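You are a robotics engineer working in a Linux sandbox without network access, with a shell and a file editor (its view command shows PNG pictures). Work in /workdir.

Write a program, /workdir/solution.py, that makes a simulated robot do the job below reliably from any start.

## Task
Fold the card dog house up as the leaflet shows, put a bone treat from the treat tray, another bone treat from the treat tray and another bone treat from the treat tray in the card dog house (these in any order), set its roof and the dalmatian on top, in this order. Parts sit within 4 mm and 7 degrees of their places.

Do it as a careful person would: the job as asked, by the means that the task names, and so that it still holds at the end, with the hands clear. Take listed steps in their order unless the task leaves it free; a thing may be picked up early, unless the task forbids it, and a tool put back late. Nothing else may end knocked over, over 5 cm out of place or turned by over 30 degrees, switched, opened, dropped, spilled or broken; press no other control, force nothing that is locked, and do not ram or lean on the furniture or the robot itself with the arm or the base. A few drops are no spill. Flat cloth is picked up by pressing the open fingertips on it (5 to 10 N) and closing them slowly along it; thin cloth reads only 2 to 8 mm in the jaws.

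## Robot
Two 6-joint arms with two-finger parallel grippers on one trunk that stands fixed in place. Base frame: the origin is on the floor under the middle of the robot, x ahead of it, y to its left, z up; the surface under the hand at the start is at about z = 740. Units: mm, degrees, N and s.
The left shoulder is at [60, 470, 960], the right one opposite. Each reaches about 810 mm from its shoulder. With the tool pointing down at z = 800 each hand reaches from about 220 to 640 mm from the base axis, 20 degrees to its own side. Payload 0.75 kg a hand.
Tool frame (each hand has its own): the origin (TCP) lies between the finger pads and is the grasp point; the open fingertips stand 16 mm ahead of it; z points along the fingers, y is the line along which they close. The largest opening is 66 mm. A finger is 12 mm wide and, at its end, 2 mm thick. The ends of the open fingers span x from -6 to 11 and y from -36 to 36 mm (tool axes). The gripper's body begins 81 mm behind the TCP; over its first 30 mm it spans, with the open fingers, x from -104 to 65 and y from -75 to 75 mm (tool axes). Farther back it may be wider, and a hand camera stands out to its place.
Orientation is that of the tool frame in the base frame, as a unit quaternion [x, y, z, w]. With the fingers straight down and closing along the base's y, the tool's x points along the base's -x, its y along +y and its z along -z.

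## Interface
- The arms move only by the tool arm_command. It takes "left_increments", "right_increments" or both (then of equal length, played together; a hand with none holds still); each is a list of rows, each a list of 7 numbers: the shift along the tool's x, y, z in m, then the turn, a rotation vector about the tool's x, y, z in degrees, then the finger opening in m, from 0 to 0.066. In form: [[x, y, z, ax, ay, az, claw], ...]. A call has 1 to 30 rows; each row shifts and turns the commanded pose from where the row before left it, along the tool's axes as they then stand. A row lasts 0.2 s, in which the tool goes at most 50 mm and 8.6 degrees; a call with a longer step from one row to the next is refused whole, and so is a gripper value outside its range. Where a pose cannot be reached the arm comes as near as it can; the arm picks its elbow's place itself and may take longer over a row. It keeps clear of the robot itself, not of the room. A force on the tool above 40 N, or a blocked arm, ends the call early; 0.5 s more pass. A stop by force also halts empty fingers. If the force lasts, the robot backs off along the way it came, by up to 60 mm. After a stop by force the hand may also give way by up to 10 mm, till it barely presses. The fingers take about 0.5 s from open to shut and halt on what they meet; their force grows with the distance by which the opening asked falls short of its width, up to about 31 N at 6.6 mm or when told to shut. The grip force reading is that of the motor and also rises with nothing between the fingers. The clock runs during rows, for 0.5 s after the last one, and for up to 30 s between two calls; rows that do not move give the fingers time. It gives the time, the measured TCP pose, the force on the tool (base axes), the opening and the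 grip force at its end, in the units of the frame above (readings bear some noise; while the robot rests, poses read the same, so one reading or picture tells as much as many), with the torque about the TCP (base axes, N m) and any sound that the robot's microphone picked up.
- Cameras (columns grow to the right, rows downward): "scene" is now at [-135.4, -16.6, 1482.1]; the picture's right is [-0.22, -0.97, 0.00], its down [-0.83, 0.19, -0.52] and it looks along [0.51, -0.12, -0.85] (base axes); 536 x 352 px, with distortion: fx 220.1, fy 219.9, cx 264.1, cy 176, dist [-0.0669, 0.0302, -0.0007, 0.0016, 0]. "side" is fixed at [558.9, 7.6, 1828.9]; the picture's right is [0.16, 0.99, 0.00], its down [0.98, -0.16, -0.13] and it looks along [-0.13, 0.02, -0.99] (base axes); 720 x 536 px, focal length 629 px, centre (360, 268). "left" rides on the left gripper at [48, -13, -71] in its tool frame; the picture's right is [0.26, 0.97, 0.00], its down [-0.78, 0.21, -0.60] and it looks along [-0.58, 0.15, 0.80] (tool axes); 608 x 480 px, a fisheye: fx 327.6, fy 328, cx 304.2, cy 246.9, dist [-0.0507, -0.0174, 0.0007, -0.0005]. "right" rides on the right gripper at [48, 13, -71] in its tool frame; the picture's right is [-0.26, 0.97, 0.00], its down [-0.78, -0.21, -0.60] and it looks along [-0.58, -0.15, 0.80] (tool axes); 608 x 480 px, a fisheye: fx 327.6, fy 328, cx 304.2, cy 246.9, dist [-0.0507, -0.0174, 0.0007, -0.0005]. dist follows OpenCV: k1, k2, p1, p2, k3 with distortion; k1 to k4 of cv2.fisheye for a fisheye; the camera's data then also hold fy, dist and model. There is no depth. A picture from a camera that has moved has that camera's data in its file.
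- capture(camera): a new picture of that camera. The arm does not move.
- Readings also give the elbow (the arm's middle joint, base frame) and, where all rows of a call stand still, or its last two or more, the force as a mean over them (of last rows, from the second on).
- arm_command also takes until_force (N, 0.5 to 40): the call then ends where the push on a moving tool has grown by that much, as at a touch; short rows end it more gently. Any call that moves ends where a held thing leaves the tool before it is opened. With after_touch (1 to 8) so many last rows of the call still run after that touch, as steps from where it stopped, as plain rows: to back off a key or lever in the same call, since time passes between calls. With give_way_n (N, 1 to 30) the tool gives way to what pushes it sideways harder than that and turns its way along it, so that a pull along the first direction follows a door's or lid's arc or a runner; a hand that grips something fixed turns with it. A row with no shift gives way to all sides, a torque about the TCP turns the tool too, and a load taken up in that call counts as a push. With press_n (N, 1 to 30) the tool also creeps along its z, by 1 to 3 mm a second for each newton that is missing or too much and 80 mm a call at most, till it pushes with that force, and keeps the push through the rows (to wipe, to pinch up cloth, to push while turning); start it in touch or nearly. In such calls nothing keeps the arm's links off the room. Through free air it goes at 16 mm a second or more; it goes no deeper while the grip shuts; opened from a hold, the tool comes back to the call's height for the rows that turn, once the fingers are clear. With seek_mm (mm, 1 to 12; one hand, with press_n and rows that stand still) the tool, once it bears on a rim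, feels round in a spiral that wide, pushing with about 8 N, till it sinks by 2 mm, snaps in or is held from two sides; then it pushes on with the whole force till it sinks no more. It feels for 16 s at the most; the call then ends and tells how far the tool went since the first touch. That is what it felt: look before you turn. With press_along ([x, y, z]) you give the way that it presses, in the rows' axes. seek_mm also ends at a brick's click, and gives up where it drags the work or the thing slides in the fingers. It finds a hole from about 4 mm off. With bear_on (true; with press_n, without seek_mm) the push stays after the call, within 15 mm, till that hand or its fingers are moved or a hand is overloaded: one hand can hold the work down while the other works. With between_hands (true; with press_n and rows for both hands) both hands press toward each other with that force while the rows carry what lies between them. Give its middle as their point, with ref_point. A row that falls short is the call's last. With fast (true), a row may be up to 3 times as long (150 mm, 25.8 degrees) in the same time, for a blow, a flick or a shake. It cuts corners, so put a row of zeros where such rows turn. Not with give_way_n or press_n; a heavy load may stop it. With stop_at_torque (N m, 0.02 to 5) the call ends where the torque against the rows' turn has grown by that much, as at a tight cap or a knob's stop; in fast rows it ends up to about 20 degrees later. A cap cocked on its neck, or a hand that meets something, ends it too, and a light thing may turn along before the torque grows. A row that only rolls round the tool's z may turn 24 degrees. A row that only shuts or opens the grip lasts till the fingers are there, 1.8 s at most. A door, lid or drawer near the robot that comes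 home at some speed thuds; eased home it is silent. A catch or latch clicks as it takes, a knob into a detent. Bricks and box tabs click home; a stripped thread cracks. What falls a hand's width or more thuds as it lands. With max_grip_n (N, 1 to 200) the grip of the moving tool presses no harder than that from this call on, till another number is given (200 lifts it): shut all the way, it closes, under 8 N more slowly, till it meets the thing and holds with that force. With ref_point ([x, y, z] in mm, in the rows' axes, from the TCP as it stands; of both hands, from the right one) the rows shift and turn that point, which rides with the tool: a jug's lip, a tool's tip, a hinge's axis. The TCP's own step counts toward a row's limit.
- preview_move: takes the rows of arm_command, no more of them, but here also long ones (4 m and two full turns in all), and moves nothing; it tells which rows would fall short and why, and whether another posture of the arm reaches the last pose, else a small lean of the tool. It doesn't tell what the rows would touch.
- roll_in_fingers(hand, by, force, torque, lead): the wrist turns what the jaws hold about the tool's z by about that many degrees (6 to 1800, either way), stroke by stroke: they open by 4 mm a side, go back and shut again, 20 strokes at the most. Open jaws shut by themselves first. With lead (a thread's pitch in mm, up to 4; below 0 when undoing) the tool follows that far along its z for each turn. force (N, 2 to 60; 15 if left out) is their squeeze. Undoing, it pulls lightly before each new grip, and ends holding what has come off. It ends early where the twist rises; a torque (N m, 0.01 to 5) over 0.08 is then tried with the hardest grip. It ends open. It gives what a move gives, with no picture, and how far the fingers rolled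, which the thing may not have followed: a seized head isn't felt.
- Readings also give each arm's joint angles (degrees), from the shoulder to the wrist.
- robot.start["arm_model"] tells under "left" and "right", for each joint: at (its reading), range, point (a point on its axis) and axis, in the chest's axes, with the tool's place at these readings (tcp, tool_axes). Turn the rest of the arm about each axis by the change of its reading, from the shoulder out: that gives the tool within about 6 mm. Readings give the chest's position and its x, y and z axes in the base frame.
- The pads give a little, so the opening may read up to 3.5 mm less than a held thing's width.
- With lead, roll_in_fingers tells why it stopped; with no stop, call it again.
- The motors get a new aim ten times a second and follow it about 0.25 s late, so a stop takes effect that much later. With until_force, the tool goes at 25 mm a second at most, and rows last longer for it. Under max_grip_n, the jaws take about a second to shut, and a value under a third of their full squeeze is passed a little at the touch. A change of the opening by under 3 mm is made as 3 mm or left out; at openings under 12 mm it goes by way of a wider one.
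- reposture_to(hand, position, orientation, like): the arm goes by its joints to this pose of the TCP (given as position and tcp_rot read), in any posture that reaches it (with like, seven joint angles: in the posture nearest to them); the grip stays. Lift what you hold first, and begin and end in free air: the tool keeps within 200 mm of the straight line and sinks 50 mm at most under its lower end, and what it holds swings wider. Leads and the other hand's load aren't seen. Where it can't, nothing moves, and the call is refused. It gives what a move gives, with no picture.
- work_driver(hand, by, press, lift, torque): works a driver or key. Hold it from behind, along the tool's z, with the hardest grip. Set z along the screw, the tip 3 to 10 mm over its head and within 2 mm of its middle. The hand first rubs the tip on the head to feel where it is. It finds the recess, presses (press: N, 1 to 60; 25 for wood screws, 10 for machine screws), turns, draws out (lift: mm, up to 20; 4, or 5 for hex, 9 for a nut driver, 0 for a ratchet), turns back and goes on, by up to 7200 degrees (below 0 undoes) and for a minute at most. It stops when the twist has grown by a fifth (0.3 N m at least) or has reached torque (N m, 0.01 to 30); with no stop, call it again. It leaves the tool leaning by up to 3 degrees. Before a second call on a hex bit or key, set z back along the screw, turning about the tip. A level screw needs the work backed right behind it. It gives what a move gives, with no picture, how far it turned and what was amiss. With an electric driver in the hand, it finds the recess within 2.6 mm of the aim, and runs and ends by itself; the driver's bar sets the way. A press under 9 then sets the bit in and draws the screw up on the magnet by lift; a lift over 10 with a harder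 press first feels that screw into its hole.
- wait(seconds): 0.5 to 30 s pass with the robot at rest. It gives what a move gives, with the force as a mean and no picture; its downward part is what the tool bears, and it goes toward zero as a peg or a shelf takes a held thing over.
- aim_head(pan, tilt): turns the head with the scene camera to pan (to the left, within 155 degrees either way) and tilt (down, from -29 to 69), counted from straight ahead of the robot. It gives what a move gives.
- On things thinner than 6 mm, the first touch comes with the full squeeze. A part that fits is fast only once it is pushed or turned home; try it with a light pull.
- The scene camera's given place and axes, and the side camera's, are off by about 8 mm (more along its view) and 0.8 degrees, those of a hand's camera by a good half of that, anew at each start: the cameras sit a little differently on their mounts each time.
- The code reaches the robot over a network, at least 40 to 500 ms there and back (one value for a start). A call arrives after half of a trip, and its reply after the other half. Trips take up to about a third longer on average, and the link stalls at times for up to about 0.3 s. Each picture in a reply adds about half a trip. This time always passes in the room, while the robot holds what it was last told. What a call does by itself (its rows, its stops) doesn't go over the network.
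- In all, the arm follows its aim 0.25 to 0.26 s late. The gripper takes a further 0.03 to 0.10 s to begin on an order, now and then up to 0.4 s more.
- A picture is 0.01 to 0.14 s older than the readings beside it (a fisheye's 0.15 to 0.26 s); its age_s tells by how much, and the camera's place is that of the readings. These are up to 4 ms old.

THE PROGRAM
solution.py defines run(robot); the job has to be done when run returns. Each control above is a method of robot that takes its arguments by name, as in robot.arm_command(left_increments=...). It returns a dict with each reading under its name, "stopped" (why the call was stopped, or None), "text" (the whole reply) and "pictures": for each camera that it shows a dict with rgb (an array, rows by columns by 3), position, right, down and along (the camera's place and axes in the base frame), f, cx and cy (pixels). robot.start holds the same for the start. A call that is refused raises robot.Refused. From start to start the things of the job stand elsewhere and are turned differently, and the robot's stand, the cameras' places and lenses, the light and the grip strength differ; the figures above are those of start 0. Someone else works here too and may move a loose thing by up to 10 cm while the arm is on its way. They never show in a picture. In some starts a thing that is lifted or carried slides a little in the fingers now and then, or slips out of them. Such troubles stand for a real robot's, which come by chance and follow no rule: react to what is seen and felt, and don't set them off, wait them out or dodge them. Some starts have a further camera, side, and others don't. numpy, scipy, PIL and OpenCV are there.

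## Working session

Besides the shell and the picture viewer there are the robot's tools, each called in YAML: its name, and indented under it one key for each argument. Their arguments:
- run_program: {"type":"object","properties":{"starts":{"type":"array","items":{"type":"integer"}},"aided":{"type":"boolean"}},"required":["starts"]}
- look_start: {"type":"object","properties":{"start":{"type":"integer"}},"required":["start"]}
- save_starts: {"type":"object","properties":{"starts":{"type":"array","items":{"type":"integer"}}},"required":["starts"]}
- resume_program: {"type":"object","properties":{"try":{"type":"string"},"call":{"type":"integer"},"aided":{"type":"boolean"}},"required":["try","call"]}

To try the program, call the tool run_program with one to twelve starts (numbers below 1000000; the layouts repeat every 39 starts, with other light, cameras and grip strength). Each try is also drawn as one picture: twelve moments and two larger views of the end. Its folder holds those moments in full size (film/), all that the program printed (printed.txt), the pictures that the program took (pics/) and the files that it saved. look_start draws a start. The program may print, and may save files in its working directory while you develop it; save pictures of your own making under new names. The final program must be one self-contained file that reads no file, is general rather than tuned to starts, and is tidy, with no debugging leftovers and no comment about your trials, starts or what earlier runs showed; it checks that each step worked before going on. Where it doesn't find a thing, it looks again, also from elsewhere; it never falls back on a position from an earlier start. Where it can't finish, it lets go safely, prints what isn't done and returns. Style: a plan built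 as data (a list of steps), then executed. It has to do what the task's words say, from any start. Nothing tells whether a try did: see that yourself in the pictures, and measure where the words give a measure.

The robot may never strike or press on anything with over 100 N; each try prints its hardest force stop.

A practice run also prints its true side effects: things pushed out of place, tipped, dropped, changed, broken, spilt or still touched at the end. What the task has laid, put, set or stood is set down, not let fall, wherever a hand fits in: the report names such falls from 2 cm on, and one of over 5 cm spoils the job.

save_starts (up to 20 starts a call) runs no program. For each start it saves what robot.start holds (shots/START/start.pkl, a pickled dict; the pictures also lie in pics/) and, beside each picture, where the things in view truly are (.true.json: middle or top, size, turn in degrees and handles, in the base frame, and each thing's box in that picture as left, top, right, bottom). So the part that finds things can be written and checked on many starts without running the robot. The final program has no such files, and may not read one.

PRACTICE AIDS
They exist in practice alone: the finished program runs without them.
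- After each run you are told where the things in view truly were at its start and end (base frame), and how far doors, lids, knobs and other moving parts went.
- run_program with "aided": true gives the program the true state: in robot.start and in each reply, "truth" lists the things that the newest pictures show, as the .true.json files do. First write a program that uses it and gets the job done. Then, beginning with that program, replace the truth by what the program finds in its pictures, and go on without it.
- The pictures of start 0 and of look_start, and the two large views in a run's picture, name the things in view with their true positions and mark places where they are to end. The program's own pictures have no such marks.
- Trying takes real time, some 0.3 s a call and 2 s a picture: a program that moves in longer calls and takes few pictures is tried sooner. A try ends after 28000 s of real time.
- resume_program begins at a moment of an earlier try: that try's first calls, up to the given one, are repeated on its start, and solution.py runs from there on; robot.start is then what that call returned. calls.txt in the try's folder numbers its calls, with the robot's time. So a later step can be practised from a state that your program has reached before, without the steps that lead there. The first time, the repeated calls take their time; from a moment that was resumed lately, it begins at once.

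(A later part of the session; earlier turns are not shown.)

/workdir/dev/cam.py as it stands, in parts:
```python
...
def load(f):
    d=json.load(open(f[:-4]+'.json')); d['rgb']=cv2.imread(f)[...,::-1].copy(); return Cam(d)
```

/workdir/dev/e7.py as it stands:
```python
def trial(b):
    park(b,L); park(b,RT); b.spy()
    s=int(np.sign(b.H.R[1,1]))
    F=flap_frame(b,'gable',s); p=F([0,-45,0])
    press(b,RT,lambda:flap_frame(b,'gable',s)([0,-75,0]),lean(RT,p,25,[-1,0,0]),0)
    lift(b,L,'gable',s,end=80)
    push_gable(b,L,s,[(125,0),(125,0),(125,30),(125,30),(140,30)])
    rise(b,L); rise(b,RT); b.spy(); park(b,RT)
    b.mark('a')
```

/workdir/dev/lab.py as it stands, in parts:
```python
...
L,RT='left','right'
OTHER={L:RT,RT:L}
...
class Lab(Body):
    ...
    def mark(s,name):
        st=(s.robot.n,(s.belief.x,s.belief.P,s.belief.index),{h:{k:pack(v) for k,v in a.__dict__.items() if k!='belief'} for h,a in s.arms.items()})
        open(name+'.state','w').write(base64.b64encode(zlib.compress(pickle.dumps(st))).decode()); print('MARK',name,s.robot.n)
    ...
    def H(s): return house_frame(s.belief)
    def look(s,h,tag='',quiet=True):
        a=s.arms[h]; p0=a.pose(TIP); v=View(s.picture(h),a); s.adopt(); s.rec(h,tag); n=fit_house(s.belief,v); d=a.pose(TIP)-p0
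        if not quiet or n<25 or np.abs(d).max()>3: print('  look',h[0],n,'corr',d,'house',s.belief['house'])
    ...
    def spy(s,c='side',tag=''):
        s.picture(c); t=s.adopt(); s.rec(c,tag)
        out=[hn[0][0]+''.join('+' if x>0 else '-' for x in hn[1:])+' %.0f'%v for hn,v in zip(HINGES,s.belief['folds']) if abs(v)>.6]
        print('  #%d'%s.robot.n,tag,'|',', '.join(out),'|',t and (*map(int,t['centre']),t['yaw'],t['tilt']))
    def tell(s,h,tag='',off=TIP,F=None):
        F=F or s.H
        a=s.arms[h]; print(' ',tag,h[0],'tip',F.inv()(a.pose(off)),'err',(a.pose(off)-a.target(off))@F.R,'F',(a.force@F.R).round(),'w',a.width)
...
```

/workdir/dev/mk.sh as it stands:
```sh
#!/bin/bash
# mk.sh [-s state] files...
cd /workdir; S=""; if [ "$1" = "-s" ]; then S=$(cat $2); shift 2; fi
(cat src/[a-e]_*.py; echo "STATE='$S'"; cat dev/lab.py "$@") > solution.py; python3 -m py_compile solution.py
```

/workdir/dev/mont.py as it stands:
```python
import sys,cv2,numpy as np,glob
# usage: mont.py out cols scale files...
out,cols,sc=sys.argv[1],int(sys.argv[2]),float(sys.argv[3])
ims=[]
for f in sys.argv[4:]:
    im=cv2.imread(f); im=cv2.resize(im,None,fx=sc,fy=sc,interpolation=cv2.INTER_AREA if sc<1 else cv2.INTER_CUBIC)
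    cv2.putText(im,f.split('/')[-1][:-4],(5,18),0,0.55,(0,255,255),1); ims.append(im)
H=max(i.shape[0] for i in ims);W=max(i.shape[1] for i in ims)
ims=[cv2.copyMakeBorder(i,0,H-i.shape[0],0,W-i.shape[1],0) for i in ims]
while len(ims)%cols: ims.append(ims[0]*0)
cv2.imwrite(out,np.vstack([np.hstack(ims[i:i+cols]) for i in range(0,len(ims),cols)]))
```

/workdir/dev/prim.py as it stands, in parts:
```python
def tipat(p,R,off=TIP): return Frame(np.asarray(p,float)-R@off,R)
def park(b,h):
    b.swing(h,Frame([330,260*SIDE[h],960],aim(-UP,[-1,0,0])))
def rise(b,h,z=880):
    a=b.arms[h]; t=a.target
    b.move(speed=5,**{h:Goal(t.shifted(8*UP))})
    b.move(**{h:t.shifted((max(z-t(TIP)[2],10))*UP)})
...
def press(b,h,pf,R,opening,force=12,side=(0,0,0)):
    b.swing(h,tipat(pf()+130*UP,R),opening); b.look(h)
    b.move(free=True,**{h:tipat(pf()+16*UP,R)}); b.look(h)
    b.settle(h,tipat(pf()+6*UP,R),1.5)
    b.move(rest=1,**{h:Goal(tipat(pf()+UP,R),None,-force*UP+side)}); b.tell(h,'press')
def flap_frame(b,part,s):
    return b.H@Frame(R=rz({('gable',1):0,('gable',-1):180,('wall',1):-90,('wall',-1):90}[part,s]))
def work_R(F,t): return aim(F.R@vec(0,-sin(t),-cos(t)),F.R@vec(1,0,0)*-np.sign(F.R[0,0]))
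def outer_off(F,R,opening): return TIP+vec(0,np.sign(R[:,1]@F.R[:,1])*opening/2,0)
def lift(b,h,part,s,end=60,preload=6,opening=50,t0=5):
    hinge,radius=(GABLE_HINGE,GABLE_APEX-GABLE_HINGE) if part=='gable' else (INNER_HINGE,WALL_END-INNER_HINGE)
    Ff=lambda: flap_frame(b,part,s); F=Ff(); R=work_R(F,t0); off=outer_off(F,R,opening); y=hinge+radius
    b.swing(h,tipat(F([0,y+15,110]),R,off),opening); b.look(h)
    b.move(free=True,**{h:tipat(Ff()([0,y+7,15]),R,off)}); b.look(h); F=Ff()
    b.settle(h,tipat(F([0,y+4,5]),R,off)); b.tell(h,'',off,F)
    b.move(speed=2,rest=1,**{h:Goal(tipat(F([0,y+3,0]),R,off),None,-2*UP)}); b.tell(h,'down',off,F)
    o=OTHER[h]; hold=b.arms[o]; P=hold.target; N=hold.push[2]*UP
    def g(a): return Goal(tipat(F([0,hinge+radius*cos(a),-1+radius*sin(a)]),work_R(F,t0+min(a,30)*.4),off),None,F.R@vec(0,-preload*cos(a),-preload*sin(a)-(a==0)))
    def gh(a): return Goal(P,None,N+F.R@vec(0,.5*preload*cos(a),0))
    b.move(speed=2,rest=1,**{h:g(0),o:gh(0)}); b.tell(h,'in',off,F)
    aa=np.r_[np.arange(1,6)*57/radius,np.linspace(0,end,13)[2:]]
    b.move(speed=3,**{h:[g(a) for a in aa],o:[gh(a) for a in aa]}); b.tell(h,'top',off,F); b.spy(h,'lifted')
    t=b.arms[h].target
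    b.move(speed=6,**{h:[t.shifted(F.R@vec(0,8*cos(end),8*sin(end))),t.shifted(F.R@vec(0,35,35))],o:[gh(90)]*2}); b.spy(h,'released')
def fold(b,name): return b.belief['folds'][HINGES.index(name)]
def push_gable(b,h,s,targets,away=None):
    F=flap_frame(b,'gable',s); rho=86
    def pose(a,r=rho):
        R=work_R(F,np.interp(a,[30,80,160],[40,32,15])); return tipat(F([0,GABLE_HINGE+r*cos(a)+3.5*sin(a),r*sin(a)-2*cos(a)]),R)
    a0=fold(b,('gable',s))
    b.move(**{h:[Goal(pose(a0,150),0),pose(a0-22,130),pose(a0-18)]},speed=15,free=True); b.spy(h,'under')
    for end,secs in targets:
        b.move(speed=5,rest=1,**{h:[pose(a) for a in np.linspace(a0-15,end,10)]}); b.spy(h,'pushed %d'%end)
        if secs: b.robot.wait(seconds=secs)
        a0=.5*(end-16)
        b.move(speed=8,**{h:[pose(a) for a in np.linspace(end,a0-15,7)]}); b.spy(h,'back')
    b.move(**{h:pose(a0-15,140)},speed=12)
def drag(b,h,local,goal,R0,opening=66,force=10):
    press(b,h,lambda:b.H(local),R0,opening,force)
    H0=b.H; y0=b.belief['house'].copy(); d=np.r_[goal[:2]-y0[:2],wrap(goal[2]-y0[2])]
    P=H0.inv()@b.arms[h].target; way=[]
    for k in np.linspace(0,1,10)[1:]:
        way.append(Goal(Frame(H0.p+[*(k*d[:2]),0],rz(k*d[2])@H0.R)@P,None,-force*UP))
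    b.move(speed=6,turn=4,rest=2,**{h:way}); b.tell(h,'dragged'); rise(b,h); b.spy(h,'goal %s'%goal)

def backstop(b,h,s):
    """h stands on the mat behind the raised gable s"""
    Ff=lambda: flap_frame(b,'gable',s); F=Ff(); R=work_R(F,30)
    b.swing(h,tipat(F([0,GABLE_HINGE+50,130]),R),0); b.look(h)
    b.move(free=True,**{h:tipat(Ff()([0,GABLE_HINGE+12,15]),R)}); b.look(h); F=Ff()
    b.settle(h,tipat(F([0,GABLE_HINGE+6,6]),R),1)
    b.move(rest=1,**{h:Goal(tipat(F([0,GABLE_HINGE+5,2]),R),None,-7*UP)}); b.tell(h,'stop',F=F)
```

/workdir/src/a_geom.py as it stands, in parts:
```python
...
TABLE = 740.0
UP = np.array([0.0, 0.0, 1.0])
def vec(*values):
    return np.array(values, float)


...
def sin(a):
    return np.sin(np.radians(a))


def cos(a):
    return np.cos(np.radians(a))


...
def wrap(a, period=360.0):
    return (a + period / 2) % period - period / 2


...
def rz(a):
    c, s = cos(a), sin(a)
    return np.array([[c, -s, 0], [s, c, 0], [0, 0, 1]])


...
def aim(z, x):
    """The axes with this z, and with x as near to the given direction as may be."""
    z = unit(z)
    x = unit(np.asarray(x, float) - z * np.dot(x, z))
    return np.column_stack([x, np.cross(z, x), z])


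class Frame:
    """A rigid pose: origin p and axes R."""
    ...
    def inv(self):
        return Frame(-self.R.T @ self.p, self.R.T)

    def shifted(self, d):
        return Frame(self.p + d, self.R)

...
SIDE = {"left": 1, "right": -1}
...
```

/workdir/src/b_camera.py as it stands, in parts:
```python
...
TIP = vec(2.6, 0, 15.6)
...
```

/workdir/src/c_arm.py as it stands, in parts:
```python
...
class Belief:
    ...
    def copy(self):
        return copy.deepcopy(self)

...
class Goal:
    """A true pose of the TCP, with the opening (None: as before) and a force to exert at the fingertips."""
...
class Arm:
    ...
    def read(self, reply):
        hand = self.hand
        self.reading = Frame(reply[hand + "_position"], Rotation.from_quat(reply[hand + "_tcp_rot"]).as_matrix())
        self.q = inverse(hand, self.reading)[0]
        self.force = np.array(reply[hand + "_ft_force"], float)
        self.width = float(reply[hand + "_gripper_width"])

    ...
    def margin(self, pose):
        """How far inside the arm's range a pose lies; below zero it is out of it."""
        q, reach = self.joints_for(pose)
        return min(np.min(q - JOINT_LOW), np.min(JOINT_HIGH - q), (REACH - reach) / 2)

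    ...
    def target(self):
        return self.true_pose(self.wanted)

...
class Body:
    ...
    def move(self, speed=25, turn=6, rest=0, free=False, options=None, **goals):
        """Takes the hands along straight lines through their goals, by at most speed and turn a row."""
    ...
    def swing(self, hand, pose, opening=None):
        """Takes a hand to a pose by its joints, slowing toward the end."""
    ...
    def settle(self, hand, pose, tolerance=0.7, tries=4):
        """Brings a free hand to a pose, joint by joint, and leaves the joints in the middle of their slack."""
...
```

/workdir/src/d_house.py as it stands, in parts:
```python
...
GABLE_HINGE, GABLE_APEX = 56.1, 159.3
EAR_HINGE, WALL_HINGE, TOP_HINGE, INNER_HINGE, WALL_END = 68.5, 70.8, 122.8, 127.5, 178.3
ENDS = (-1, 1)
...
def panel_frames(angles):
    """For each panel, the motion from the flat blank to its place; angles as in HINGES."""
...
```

View /workdir/v/a.png

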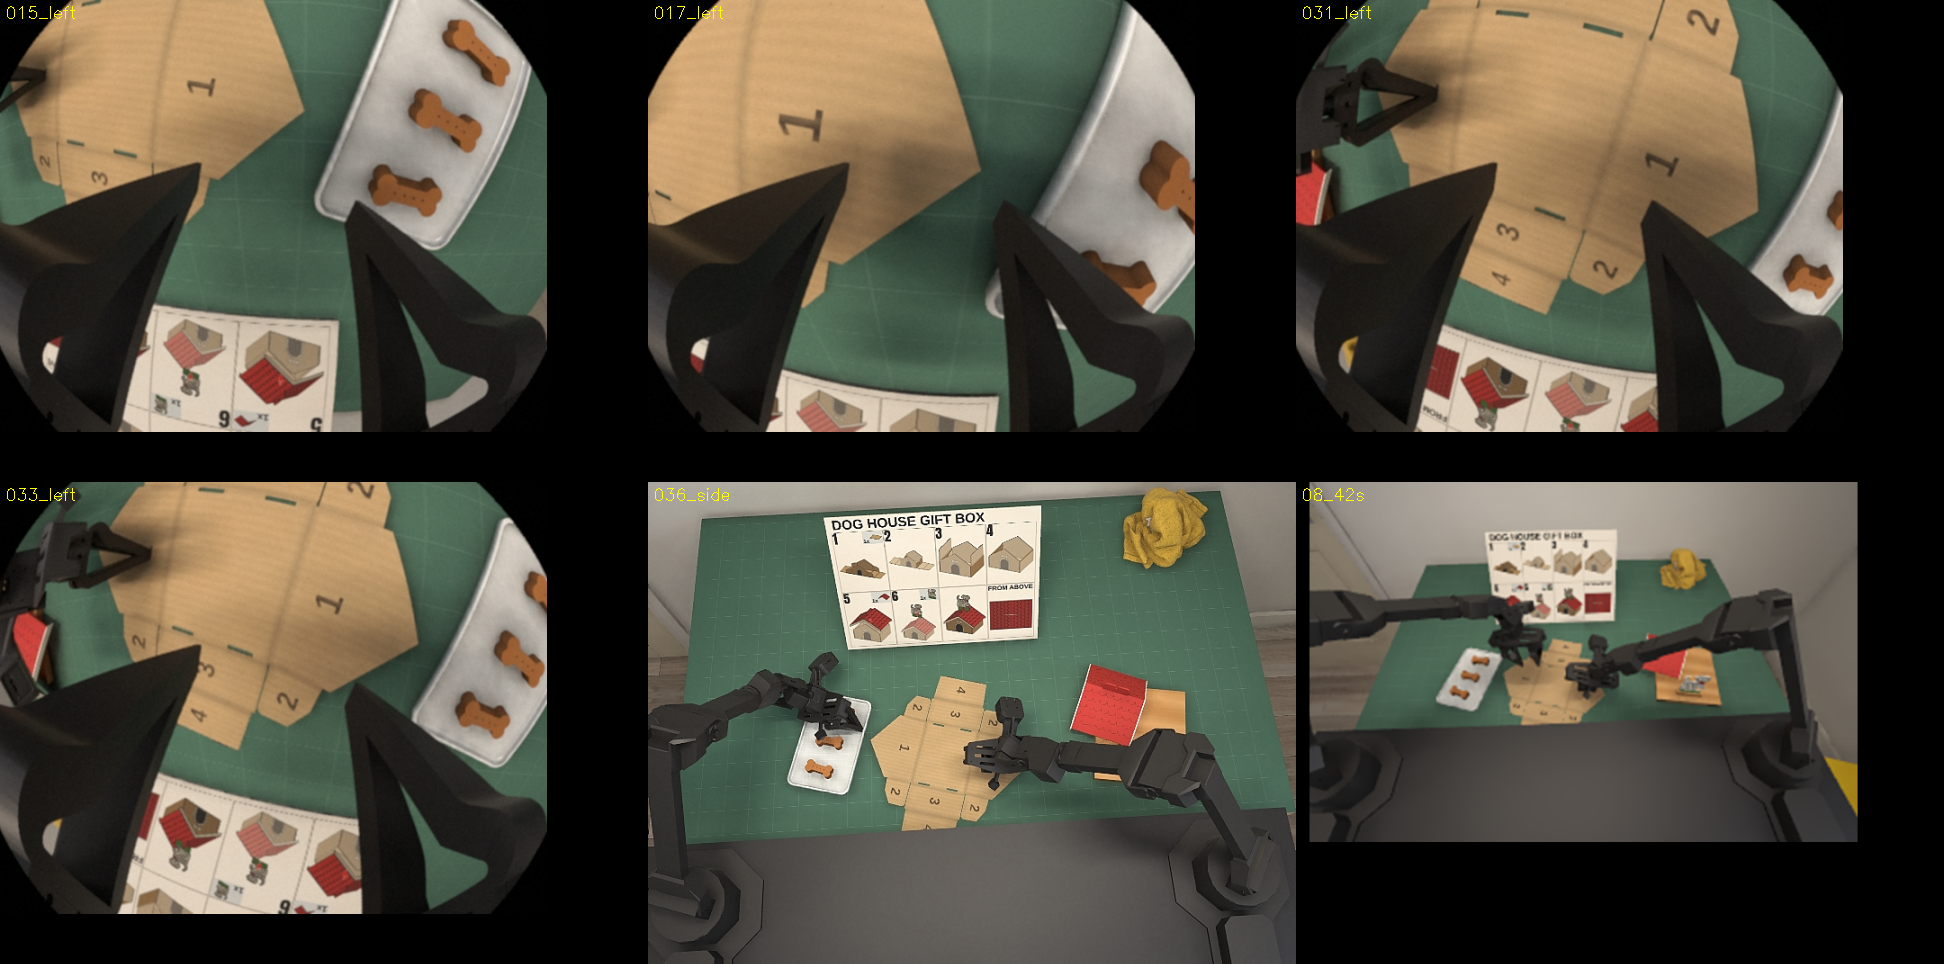

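```bash
cd /workdir && cat > dev/tl.py <<'E'
import pickle,sys
for l in pickle.load(open(sys.argv[1]+'/log.pkl','rb')):
    print(l['n'],l['cam'],l['tag'],[(t['name'][15:],t['now']) for t in l['truth'] if 'now' in t and abs(t['now'])>.15],[(t['centre'],t['yaw'],t['tilt'],t['foot_top_z']) for t in l['truth'] if t['name']=='card dog house'])
E
python3 dev/tl.py runs/014_start6; python3 dev/tl.py runs/013_start14 | tail -13; cat runs/014_start6/calls.txt | cut -c1-150 | tail -9
```

```text
3 side  [] [([345.0, 31.0, 741.0], 165.0, 0, [740.0, 742.0])]
5 right  [] [([345.0, 31.0, 741.0], 165.0, 0, [740.0, 742.0])]
7 right  [] [([345.0, 31.0, 741.0], 165.0, 0, [740.0, 742.0])]
12 left  [] [([345.0, 31.0, 741.0], 165.0, 0, [740.0, 742.0])]
14 left  [] [([345.0, 31.0, 741.0], 165.0, 0, [740.0, 742.0])]
24 left lifted [('front gable', 6.5)] [([346.0, 32.0, 741.0], 164.0, 0, [740.0, 742.0])]
26 left released [('front gable', 6.5)] [([346.0, 32.0, 741.0], 164.0, 0, [740.0, 742.0])]
28 side  [('front gable', 6.5)] [([346.0, 32.0, 741.0], 164.0, 0, [740.0, 742.0])]
13 left  [] [([374.0, 111.0, 741.0], -167.0, 0, [740.0, 742.0])]
23 left lifted [('back gable', 9.1), ('front gable', 74.1), ('right outer wall', 0.2), ('left outer wall', 0.2)] [([374.0, 111.0, 750.0], -167.0, 9, [740.0, 760.0])]
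25 left released [('back gable', 0.6), ('front gable', 35.7), ('right outer wall', 0.2), ('left outer wall', 0.2)] [([374.0, 112.0, 742.0], -167.0, 1, [740.0, 743.0])]
27 left under [('back gable', 0.7), ('front gable', 35.7), ('right outer wall', 0.2), ('left outer wall', 0.2)] [([374.0, 112.0, 742.0], -167.0, 1, [740.0, 743.0])]
29 left pushed 90 [('back gable', 9.2), ('front gable', 75.6), ('right outer wall', 0.2), ('left outer wall', 0.2)] [([374.0, 112.0, 750.0], -167.0, 9, [740.0, 760.0])]
31 left back [('back gable', 3.6), ('front gable', 38.6), ('right outer wall', 0.2), ('left outer wall', 0.2)] [([374.0, 112.0, 744.0], -167.0, 4, [740.0, 749.0])]
34 left pushed 130 [('back gable', 10.0), ('front gable', 128.0), ('left outer wall', 0.2), ('right outer wall', 0.2)] [([374.0, 111.0, 751.0], -167.0, 10, [740.0, 761.0])]
36 left back [('back gable', 3.7), ('front gable', 65.4), ('right outer wall', 0.2), ('left outer wall', 0.2)] [([374.0, 112.0, 745.0], -167.0, 4, [740.0, 749.0])]
39 left pushed 150 [('back gable', 6.7), ('front gable', 150.7), ('left front ear', -14.5), ('right front ear', -14.5)] [([374.0, 112.0, 748.0], -167.0, 7, [740.0, 755.0])]
41 left back [('back gable', 3.8), ('front gable', 80.8), ('left front ear', -5.8), ('right front ear', -5.8)] [([374.0, 112.0, 745.0], -167.0, 4, [740.0, 749.0])]
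44 left pushed 162 [('front gable', 159.0), ('left front ear', -33.3), ('right front ear', -33.3)] [([378.0, 110.0, 741.0], -168.0, 0, [740.0, 742.0])]
46 left back [('back gable', 2.2), ('front gable', 88.8), ('right front ear', -18.7), ('left front ear', -18.8)] [([379.0, 110.0, 743.0], -168.0, 2, [740.0, 746.0])]
52 side  [('front gable', 88.6), ('back gable', 2.4), ('right front ear', -18.7), ('left front ear', -18.8)] [([375.0, 107.0, 741.0], -168.0, 0, [740.0, 742.0])]
20 28.0 s arm_command
21 34.9 s arm_command
22 41.7 s arm_command
23 43.0 s arm_command
24 43.3 s capture
25 46.3 s arm_command
26 46.6 s capture
27 51.1 s arm_command
28 51.4 s capture
```

```bash
cd /workdir && python3 - <<'E'
s=open('dev/prim.py').read()
s=s.replace("F([0,y+3,0]),R,off),None,-2*UP","F([0,y+3,-1.5]),R,off),None,-3*UP")
s=s.replace("r*sin(a)-2*cos(a)]),R)","max(r*sin(a)-2*cos(a),5)]),R)")
open('dev/prim.py','w').write(s)
s=open('dev/e7.py').read()
s=s.replace("    lift(b,L,'gable',s,end=80)\n","    for k in range(3):\n        lift(b,L,'gable',s,end=70)\n        if fold(b,('gable',s))>20: break\n    else: return\n")
open('dev/e7.py','w').write(s)
E
dev/mk.sh dev/prim.py dev/e7.py
```

```text
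(no output)
```

run_program:
  starts: [6]
  aided: true

```text
start 6: the program ran to its end; ended at 218 s after 59 calls; force stops 0; side effects: none; picture: runs/015_start6/film.png
truly, at the start (base frame, mm): card dog house middle [345.0, 31.0, 741.0], turned 165.0 degrees; bone treat middle [438.0, 262.0, 753.0], turned -100.0 degrees; card dog house inside top [344.0, 27.0, 742.0], turned 165.0 degrees; bone treat middle [322.0, 306.0, 753.0], turned -114.0 degrees; bone treat middle [380.0, 284.0, 753.0], turned -107.0 degrees; red dog house roof middle [438.0, -321.0, 792.0], turned -23.0 degrees; stamped dalmatian middle [289.0, -365.0, 804.0], turned -99.0 degrees; card dog house back gable middle [319.0, -63.0, 741.0], turned to -0.0 degrees (shut 90.0, open 0.0); treat tray middle [380.0, 284.0, 746.0], turned -107.0 degrees; card dog house left back ear middle [413.0, -71.0, 741.0], turned to 0.0 degrees (shut 90.0, open 0.0); card dog house front gable middle [371.0, 125.0, 741.0], turned to -0.0 degrees (shut 90.0, open 0.0); card dog house right front ear middle [277.0, 134.0, 741.0], turned to 0.0 degrees (shut 90.0, open 0.0); card dog house right back ear middle [234.0, -22.0, 741.0], turned to 0.0 degrees (shut 90.0, open 0.0); card dog house left front ear middle [456.0, 84.0, 741.0], turned to -0.0 degrees (shut 90.0, open 0.0); card dog house left outer wall middle [439.0, 5.0, 741.0], turned to 0.0 degrees (shut 90.0, open 0.0); card dog house left wall top middle [466.0, -2.0, 741.0], turned to -0.0 degrees (shut 90.0, open 0.0)
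truly, at the end (base frame, mm): card dog house middle [345.0, 30.0, 741.0], turned 164.0 degrees; bone treat middle [438.0, 262.0, 753.0], turned -100.0 degrees; card dog house inside top [344.0, 26.0, 742.0], turned 164.0 degrees; bone treat middle [322.0, 306.0, 753.0], turned -114.0 degrees; bone treat middle [380.0, 284.0, 753.0], turned -107.0 degrees; red dog house roof middle [438.0, -321.0, 792.0], turned -23.0 degrees; stamped dalmatian middle [289.0, -365.0, 804.0], turned -99.0 degrees; card dog house front gable middle [362.0, 90.0, 782.0], turned to 81.4 degrees (shut 90.0, open 0.0); treat tray middle [380.0, 284.0, 746.0], turned -107.0 degrees; card dog house left front ear middle [450.0, 62.0, 765.0], turned to -0.1 degrees (shut 90.0, open 0.0); card dog house right front ear middle [272.0, 113.0, 765.0], turned to -0.1 degrees (shut 90.0, open 0.0); roof holder middle [366.0, -377.0, 754.0], turned -99.0 degrees; card dog house left outer wall middle [438.0, 3.0, 741.0], turned to 0.0 degrees (shut 90.0, open 0.0); card dog house right outer wall middle [251.0, 56.0, 741.0], turned to 0.0 degrees (shut 90.0, open 0.0); card dog house left wall top middle [465.0, -4.0, 741.0], turned to -0.0 degrees (shut 90.0, open 0.0); card dog house right wall top middle [224.0, 64.0, 741.0], turned to -0.0 degrees (shut 90.0, open 0.0)
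truly, parts that move: card dog house back gable turns from 90 (shut) to 0 (open) degrees: -0 at the start, -0 to 4.5 on the way, -0 at the end; card dog house left back ear turns from 90 (shut) to 0 (open) degrees: 0 at the start, 0 to 0 on the way, 0 at the end; card dog house front gable turns from 90 (shut) to 0 (open) degrees: -0 at the start, -0 to 137.1 on the way, 81.4 at the end; card dog house right front ear turns from 90 (shut) to 0 (open) degrees: 0 at the start, -0.1 to 0 on the way, -0.1 at the end; card dog house right back ear turns from 90 (shut) to 0 (open) degrees: 0 at the start, 0 to 0 on the way, 0 at the end; card dog house left front ear turns from 90 (shut) to 0 (open) degrees: -0 at the start, -0.1 to -0 on the way, -0.1 at the end; card dog house left outer wall turns from 90 (shut) to 0 (open) degrees: 0 at the start, 0 to 0.1 on the way, 0 at the end; card dog house left wall top turns from 90 (shut) to 0 (open) degrees: -0 at the start, -0 to -0 on the way, -0 at the end
  #3  |  | (345, 31, 741, 165.0, 0)
  press r tip [ 0.6 76.7  2.7] err [0.6 1.6 1.7] F [ 1.  6. 20.] w 0.0
   l tip [  1.8 161.9   5.4] err [ 1.8 -1.4  0.4] F [ 5. -3. -3.] w 50.0
  down l tip [ -0.5 162.2  -1.2] err [-0.4 -0.1  0.3] F [-3.  1.  6.] w 50.0
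  in l tip [ -1.8 156.7  -1.1] err [-1.8 -2.6 -0.1] F [-3. 15.  5.] w 52.5
  top l tip [-1.5 97.4 93.3] err [-1.4  6.  -2.7] F [-8.  9. 14.] w 50.7
  #23 lifted | g- 66 | (346, 32, 741, 164.0, 0)
  #25 released | g- 32 | (346, 32, 741, 164.0, 0)
  #27 under | g- 32 | (346, 32, 741, 164.0, 0)
  #30 pushed 125 | g- 121, g+ 4 | (346, 31, 745, 164.0, 4)
  #32 back | g- 63 | (346, 32, 741, 164.0, 0)
  #34 pushed 125 | g- 121, g+ 1 | (346, 32, 742, 164.0, 1)
  #36 back | g- 67 | (346, 32, 741, 164.0, 0)
  #38 pushed 125 | g- 122, g+ 1 | (346, 32, 742, 164.0, 1)
  #41 back | g- 72 | (346, 32, 741, 164.0, 0)
  #43 pushed 125 | g- 121 | (346, 32, 741, 164.0, 0)
  #46 back | g- 72 | (346, 32, 741, 164.0, 0)
  #49 pushed 140 | g- 136, g+ 1 | (346, 32, 742, 164.0, 1)
  #52 back | g- 81 | (346, 32, 741, 164.0, 0)
  #58  | g- 81 | (345, 30, 741, 164.0, 0)
MARK a 59
```

```bash
cd /workdir && python3 - <<'E'
s=open('dev/prim.py').read()
a=s.index('def push_gable'); e=s.index('def drag')
s=s[:a]+'''def push_gable(b,h,s,end=152,secs=14):
    F=flap_frame(b,'gable',s); rho=86; o=OTHER[h]
    def pose(a,r=rho):
        R=work_R(F,np.interp(a,[30,80,160],[40,32,18])); return tipat(F([0,GABLE_HINGE+r*cos(a)+3.5*sin(a),max(r*sin(a)-2*cos(a),8)]),R)
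    a0=fold(b,('gable',s))
    b.move(**{h:[Goal(pose(a0,150),0),pose(a0-16,122),pose(a0-15)]},speed=15,free=True)
    b.move(speed=6,**{h:[pose(a) for a in np.linspace(a0-15,128,10)]}); b.spy(h,'pushed')
    t=b.arms[o].target
    b.move(speed=5,**{o:t.shifted(F.R@vec(0,-4,8))}); b.move(**{o:t.shifted(F.R@vec(0,-70,110))})
    b.move(speed=5,rest=1,**{h:[pose(a) for a in np.linspace(128,end,4)]}); b.spy(h,'down')
    b.robot.wait(seconds=secs)
    b.move(speed=10,**{h:[pose(a) for a in np.linspace(end,80,7)]+[pose(80,135)]}); b.spy(h,'back')
'''+s[e:]
a=s.index('def backstop')
s=s[:a]+'''def backstop(b,h,part,s):
    """h stands on the mat behind the raised flap"""
    y=(GABLE_HINGE if part=='gable' else WALL_HINGE)+3.5
    Ff=lambda: flap_frame(b,part,s); F=Ff(); R=work_R(F,33)
    b.swing(h,tipat(F([0,y+45,130]),R),0); b.look(h)
    b.move(free=True,**{h:tipat(Ff()([0,y+14,15]),R)}); b.look(h); F=Ff()
    b.settle(h,tipat(F([0,y+6,6]),R),1.5)
    b.move(speed=3,**{h:tipat(F([0,y-4,5]),R)})
    b.move(rest=1,**{h:Goal(tipat(F([0,y-4,0]),R),None,-6*UP)}); b.tell(h,'stop',F=F)
def house_at(y): return Frame(vec(y[0],y[1],TABLE+1),rz(y[2]))
def carry(b,goal):
    goal=np.array(goal,float)
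    for _ in range(4):
        y0=b.belief['house'].copy(); d=np.r_[goal[:2]-y0[:2],wrap(goal[2]-y0[2])]
        if np.abs(d).max()<6: return
        best=None
        for dd in ([d] if abs(d[2])<150 else [d,d-[0,0,360*np.sign(d[2])]]):
          for h in SIDE:
            for s in ENDS:
                if fold(b,('gable',s))<70: continue
                G=panel_frames(b.belief['folds'])['gable',s]
                for flip in ENDS:
                    for ln in (0,-20,20):
                        P=G@Frame(vec(0,s*(GABLE_APEX-14),0),aim([sin(ln),-s*cos(ln),0],[flip,0,0]))
                        ks=np.linspace(0,1,21); m=np.array([b.arms[h].margin(house_at(y0+k*dd)@P) for k in ks])
                        n=np.argmax(np.r_[m<3,True])
                        if n and b.arms[h].margin((house_at(y0)@P).shifted(50*UP))>0:
                            sc=ks[n-1]-abs(ln)/400+min(m[:n].min(),20)/400
                            if best is None or sc>best[0]: best=(sc,h,P,ks[n-1],dd)
        _,h,P,k,dd=best; print('  carry',h,k,dd)
        b.swing(h,(b.H@P).shifted(60*UP),40); b.look(h)
        b.move(free=True,**{h:b.H@P}); b.move(rest=2,**{h:Goal(b.arms[h].target,0)})
        way=[(house_at(y0+j*k*dd)@P).shifted(3*UP) for j in np.linspace(0,1,13)]
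        b.move(speed=12,turn=6,rest=1,**{h:way+[way[-1].shifted(-3*UP)]})
        b.move(rest=2,**{h:Goal(b.arms[h].target,40)})
        b.move(**{h:b.arms[h].target.shifted(60*UP)}); park(b,h); b.spy(tag='carried %s'%(y0+k*dd))
'''
open('dev/prim.py','w').write(s)
E
cat > dev/e8.py <<'E'
def trial(b):
    park(b,L)
    carry(b,[385,15,0])
    backstop(b,RT,'gable',-1)
    for k in range(3):
        lift(b,L,'gable',1,end=70)
        if fold(b,('gable',1))>20: break
    else: return
    push_gable(b,L,1)
    park(b,RT); rise(b,L); park(b,L); b.spy()
    carry(b,[385,15,90])
    b.mark('b')
E
dev/mk.sh -s runs/015_start6/a.state dev/prim.py dev/e8.py; tail -2 runs/015_start6/calls.txt
```

```text
58 215.4 s capture
59 218.1 s arm_command
```

resume_program:
  try: "015_start6"
  call: 59
  aided: true

```text
start 6: the program ran to its end; ended at 341 s after 53 calls; force stops 0; side effects: kennel back is still touched; picture: runs/016_start6/film.png
truly, at the start (base frame, mm): card dog house middle [345.0, 31.0, 741.0], turned 165.0 degrees; bone treat middle [438.0, 262.0, 753.0], turned -100.0 degrees; card dog house inside top [344.0, 27.0, 742.0], turned 165.0 degrees; bone treat middle [322.0, 306.0, 753.0], turned -114.0 degrees; bone treat middle [380.0, 284.0, 753.0], turned -107.0 degrees; red dog house roof middle [438.0, -321.0, 792.0], turned -23.0 degrees; stamped dalmatian middle [289.0, -365.0, 804.0], turned -99.0 degrees; card dog house back gable middle [319.0, -63.0, 741.0], turned to -0.0 degrees (shut 90.0, open 0.0); treat tray middle [380.0, 284.0, 746.0], turned -107.0 degrees; card dog house left back ear middle [413.0, -71.0, 741.0], turned to 0.0 degrees (shut 90.0, open 0.0); card dog house front gable middle [371.0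, 125.0, 741.0], turned to -0.0 degrees (shut 90.0, open 0.0); card dog house right front ear middle [277.0, 134.0, 741.0], turned to 0.0 degrees (shut 90.0, open 0.0); card dog house right back ear middle [234.0, -22.0, 741.0], turned to 0.0 degrees (shut 90.0, open 0.0); card dog house left front ear middle [456.0, 84.0, 741.0], turned to -0.0 degrees (shut 90.0, open 0.0); card dog house left outer wall middle [439.0, 5.0, 741.0], turned to 0.0 degrees (shut 90.0, open 0.0); card dog house left wall top middle [466.0, -2.0, 741.0], turned to -0.0 degrees (shut 90.0, open 0.0)
truly, at the end (base frame, mm): card dog house middle [388.0, 60.0, 741.0], turned -7.0 degrees; bone treat middle [438.0, 262.0, 753.0], turned -100.0 degrees; card dog house inside top [389.0, 64.0, 742.0], turned -7.0 degrees; bone treat middle [322.0, 306.0, 753.0], turned -114.0 degrees; bone treat middle [380.0, 284.0, 753.0], turned -107.0 degrees; red dog house roof middle [438.0, -321.0, 792.0], turned -23.0 degrees; stamped dalmatian middle [289.0, -365.0, 804.0], turned -99.0 degrees; card dog house front gable middle [381.0, -3.0, 782.0], turned to 80.4 degrees (shut 90.0, open 0.0); card dog house back gable middle [391.0, 81.0, 764.0], turned to 146.2 degrees (shut 90.0, open 0.0); card dog house right front ear middle [473.0, -11.0, 765.0], turned to -0.1 degrees (shut 90.0, open 0.0); card dog house left front ear middle [289.0, 11.0, 765.0], turned to -0.1 degrees (shut 90.0, open 0.0); card dog house right back ear middle [484.0, 87.0, 759.0], turned to -12.2 degrees (shut 90.0, open 0.0); card dog house left back ear middle [301.0, 109.0, 759.0], turned to -12.2 degrees (shut 90.0, open 0.0); card dog house right outer wall middle [485.0, 48.0, 741.0], turned to 0.1 degrees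 (shut 90.0, open 0.0); card dog house left outer wall middle [292.0, 71.0, 741.0], turned to 0.1 degrees (shut 90.0, open 0.0); card dog house right wall top middle [513.0, 45.0, 741.0], turned to 0.0 degrees (shut 90.0, open 0.0)
truly, parts that move: card dog house back gable turns from 90 (shut) to 0 (open) degrees: -0 at the start, -0 to 147.5 on the way, 146.2 at the end; card dog house left back ear turns from 90 (shut) to 0 (open) degrees: 0 at the start, -13.5 to 0.4 on the way, -12.2 at the end; card dog house front gable turns from 90 (shut) to 0 (open) degrees: -0 at the start, -0 to 137.1 on the way, 80.4 at the end; card dog house right front ear turns from 90 (shut) to 0 (open) degrees: 0 at the start, -0.1 to 0 on the way, -0.1 at the end; card dog house right back ear turns from 90 (shut) to 0 (open) degrees: 0 at the start, -13.5 to 0.5 on the way, -12.2 at the end; card dog house left front ear turns from 90 (shut) to 0 (open) degrees: -0 at the start, -0.1 to -0 on the way, -0.1 at the end; card dog house left outer wall turns from 90 (shut) to 0 (open) degrees: 0 at the start, 0 to 0.6 on the way, 0.1 at the end; card dog house left wall top turns from 90 (shut) to 0 (open) degrees: -0 at the start, -0 to -0 on the way, -0 at the end
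  carry left 0.9500000000000001 [ 40. -15. 196.]
  #70 carried [383.   15.7 350.2] | g- 79 | (391, 19, 741, -11.0, 0)
  carry right 1.0 [-6. -4. 11.]
  #79 carried [385.  15.   0.] | g- 79 | (383, 16, 741, -1.0, 0)
  stop r tip [ 0.4 57.  -0.2] err [ 0.4  1.4 -0.2] F [ 3.  5. 14.] w 0.0
   l tip [ -0.1 163.3   5.3] err [-0.1 -0.   0.3] F [ 2. -1. -2.] w 50.0
  down l tip [  0.1 162.5  -1.2] err [0.1 0.2 0.3] F [-4.  2.  7.] w 50.3
  in l tip [ -2.5 155.7  -1. ] err [-2.4 -3.6  0.1] F [-3. 14.  8.] w 52.5
  top l tip [-5.6 92.5 86.3] err [-5.6  1.  -9.6] F [-4.  5.  1.] w 50.3
  #99 lifted | g- 90, g+ 55 | (383, 18, 749, 0.0, 8)
  #101 released | g- 87, g+ 28 | (385, 38, 767, 0.0, 27)
  #105 pushed | g- 82, g+ 112, o+ 1 | (385, 19, 741, -1.0, 0)
  #109 down | g- 81, g+ 146, e-+ -8, e++ -8 | (385, 33, 741, 2.0, 0)
STOPPED stopped in row 4 (left hand): the held thing left the tool; the commanded pose is now the measured one
  #112  | g- 80, g+ 146, e-+ -12, e++ -12 | (388, 60, 741, -7.0, 0)
```

```bash
cd /workdir && ls runs/016_start6/pics/*.png | tr '\n' ' '; python3 dev/mont.py v/a.png 3 0.85 $(ls runs/016_start6/pics/*.png | tail -6)
```

```text
runs/016_start6/pics/083_left.png runs/016_start6/pics/092_side.png runs/016_start6/pics/094_right.png runs/016_start6/pics/102_side.png runs/016_start6/pics/105_right.png runs/016_start6/pics/107_right.png runs/016_start6/pics/113_left.png runs/016_start6/pics/115_left.png runs/016_start6/pics/125_left.png runs/016_start6/pics/127_left.png runs/016_start6/pics/132_left.png runs/016_start6/pics/136_left.png runs/016_start6/pics/140_side.png 
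```

View /workdir/v/a.png

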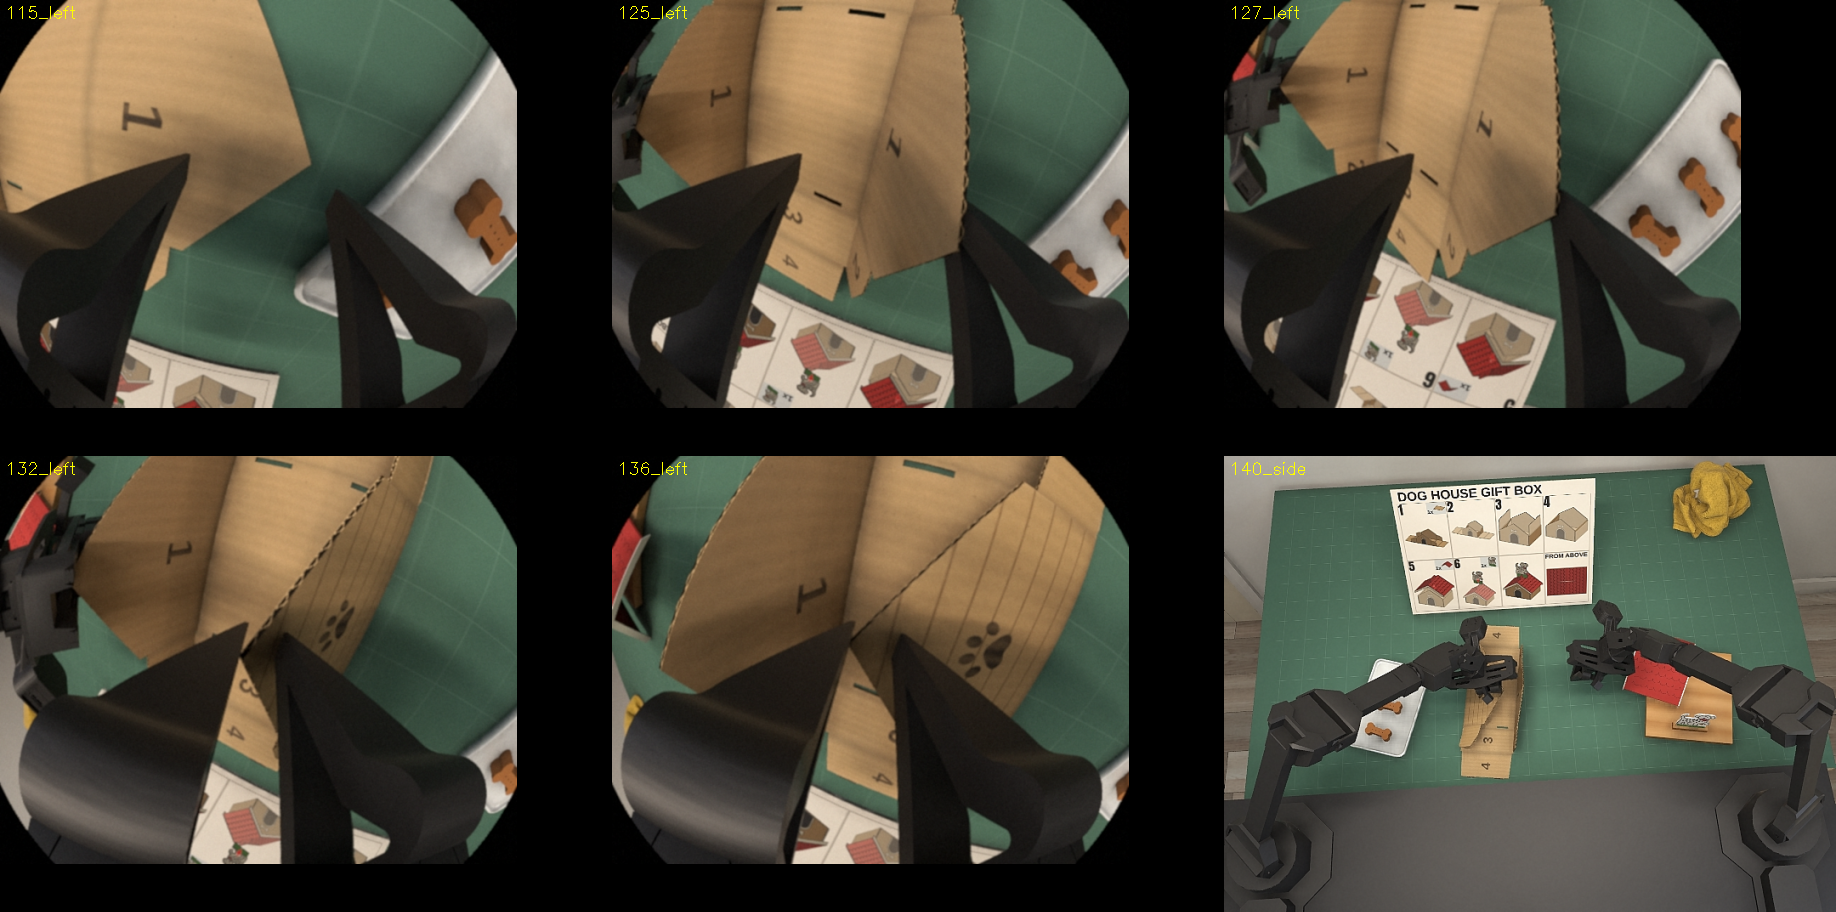

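```bash
cd /workdir && python3 - <<'E'
s=open('dev/prim.py').read()
a=s.index('def push_gable'); e=s.index('def drag')
s=s[:a]+'''def push_gable(b,h,s,end=153,secs=14):
    F=flap_frame(b,'gable',s); rho=86; R=work_R(F,36)
    def pose(a,r=rho): return tipat(F([0,GABLE_HINGE+r*cos(a)+3.5*sin(a),max(r*sin(a)-2*cos(a),8)]),R)
    a0=fold(b,('gable',s))
    b.move(**{h:[Goal(pose(a0+8,150),0),pose(a0-12,122),pose(a0-15)]},speed=15,free=True)
    b.move(speed=6,rest=1,**{h:[pose(a) for a in np.linspace(a0-15,end,14)]}); b.spy(h,'pushed')
    b.robot.wait(seconds=secs)
    b.move(speed=8,**{h:[pose(a) for a in np.linspace(end,72,8)]+[pose(72,135)]}); b.spy(h,'back')
'''+s[e:]
a=s.index("    t=b.arms[h].target\n    b.move(speed=6,**{h:[t.shifted"); e=s.index('def fold')
s=s[:a]+'''    b.robot.wait(seconds=3)
    R=work_R(F,t0+12)
    way=[Goal(tipat(F([0,hinge+(radius+d)*cos(a),(radius+d)*sin(a)]),R,off)) for a,d in ((end-8,3),(end*.7,10),(end*.5,16),(end*.35,20))]
    b.move(speed=6,**{h:way,o:[gh(90)]*4}); b.spy(h,'released')
    b.move(**{h:b.arms[h].target.shifted(50*UP)})
'''+s[e:]
s+='''
def hold_wall(b,h,s):
    Ff=lambda: flap_frame(b,'wall',s); F=Ff()
    press(b,h,lambda:Ff()([0,112,0]),work_R(F,0),44)
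def fold_ear(b,h,s,e,gap=24,secs=10):
    F=flap_frame(b,'wall',s); R=aim(F.R@vec(0,-sin(15),-cos(15)),F.R@vec(0,-1,0))
    def goal(a,w=60,rho=38,z=25):
        p=vec(e*GABLE_HINGE,EAR_HINGE,z)+rho*vec(-e*sin(a),cos(a),0)+np.interp(a,[0,45,90,120,150],[9.5,9,6,5,3.5])*vec(e*cos(a),sin(a),0)
        if w is None: w=57.3-e*p[0]
        return Goal(tipat(F(p+[e*w/2,0,0]),R),w)
    g=goal(-32,30); b.swing(h,g.pose.shifted(100*UP),30); b.look(h); F=flap_frame(b,'wall',s)
    b.move(free=True,**{h:goal(-32,30)})
    way=[goal(a,np.interp(a,[-32,30,100],[30,30,50])) for a in np.arange(-25,106,10)]+[goal(a,None) for a in (115,125,135,143)]
    way.append(Goal(tipat(F([e*(57.3-gap/2),35.3,25]),R),gap))
    b.move(speed=4,rest=2,**{h:way}); b.tell(h,'ear',F=F); b.spy(h,'ear in')
    b.robot.wait(seconds=secs)
    back=way[-2:8:-1]
    b.move(speed=6,**{h:back+[Goal(back[-1].pose.shifted(F.R@vec(0,15,0)))]})
    b.move(**{h:b.arms[h].target.shifted(100*UP)}); b.spy(h,'ear back')
def raise_wall(b,h,s):
    F=flap_frame(b,'wall',s); b0=fold(b,('inner',s))+fold(b,('top',s))
    def T(a,be,r=38):
        f=a+be; return vec(0,WALL_HINGE+54*cos(a)+r*cos(f)+3*sin(f),max(54*sin(a)+r*sin(f)-3*cos(f),7))
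    def goal(a,be,t,w=0,r=38):
        R=work_R(F,t); return Goal(tipat(F(T(a,be,r)),R,outer_off(F,R,-w)),w)
    b.move(speed=15,free=True,**{h:[goal(0,b0,35,0,100),goal(0,10,35,0,62),goal(0,b0-22,35,0,40)]})
    way=[goal(a,np.interp(a,[0,30,85],[b0-15,b0,65]),35) for a in np.linspace(0,85,12)]
    b.move(speed=5,**{h:way[:6]}); b.spy(h,'half')
    b.move(speed=5,**{h:way[6:]}); b.spy(h,'up')
    b.move(speed=4,turn=3,**{h:[goal(85,65+10*k,35*(1-k),56*k) for k in np.linspace(0,1,12)]}); b.spy(h,'open')
    return F,goal
def tuck(b,h,F,goal):
    b.move(speed=4,**{h:[goal(87,be,0,56) for be in (85,95,105,115)]}); b.spy(h,'down')
    way=[]
    for be in (125,135,145,155,165):
        g=goal(90,be,0,0); y=F.inv()(g.pose(TIP))[1]; way.append(goal(90,be,0,73-y+max(0,(140-be))))
    b.move(speed=3,**{h:way}); b.tell(h,'near',F=F); b.spy(h,'near')
    R=work_R(F,0)
    b.move(speed=3,rest=3,**{h:Goal(tipat(F([0,68.5,14]),R),4)}); b.tell(h,'shut',F=F); b.spy(h,'shut')
    b.move(speed=3,rest=3,**{h:Goal(tipat(F([0,68.5,14]),R),0)}); b.tell(h,'shut',F=F); b.spy(h,'shut')
    b.move(speed=3,rest=3,**{h:Goal(tipat(F([0,68.5,14]),R),24)}); b.spy(h,'opened')
'''
open('dev/prim.py','w').write(s)
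E
cat > dev/e8.py <<'E'
def trial(b):
    park(b,L)
    carry(b,[385,15,0])
    backstop(b,RT,'gable',-1)
    for k in range(3):
        lift(b,L,'gable',1,end=70)
        if fold(b,('gable',1))>20: break
    else: return
    push_gable(b,L,1)
    rise(b,L); park(b,L)
    t=b.arms[RT].target; b.move(speed=5,right=t.shifted([0,-5,8])); b.move(right=t.shifted([0,-50,130])); park(b,RT); b.spy()
    carry(b,[385,15,90])
    b.mark('b')
    hold_wall(b,RT,-1)
    for e in ENDS: fold_ear(b,L,1,e)
    b.mark('c')
E
dev/mk.sh -s runs/015_start6/a.state dev/prim.py dev/e8.py
```

```text
(no output)
```

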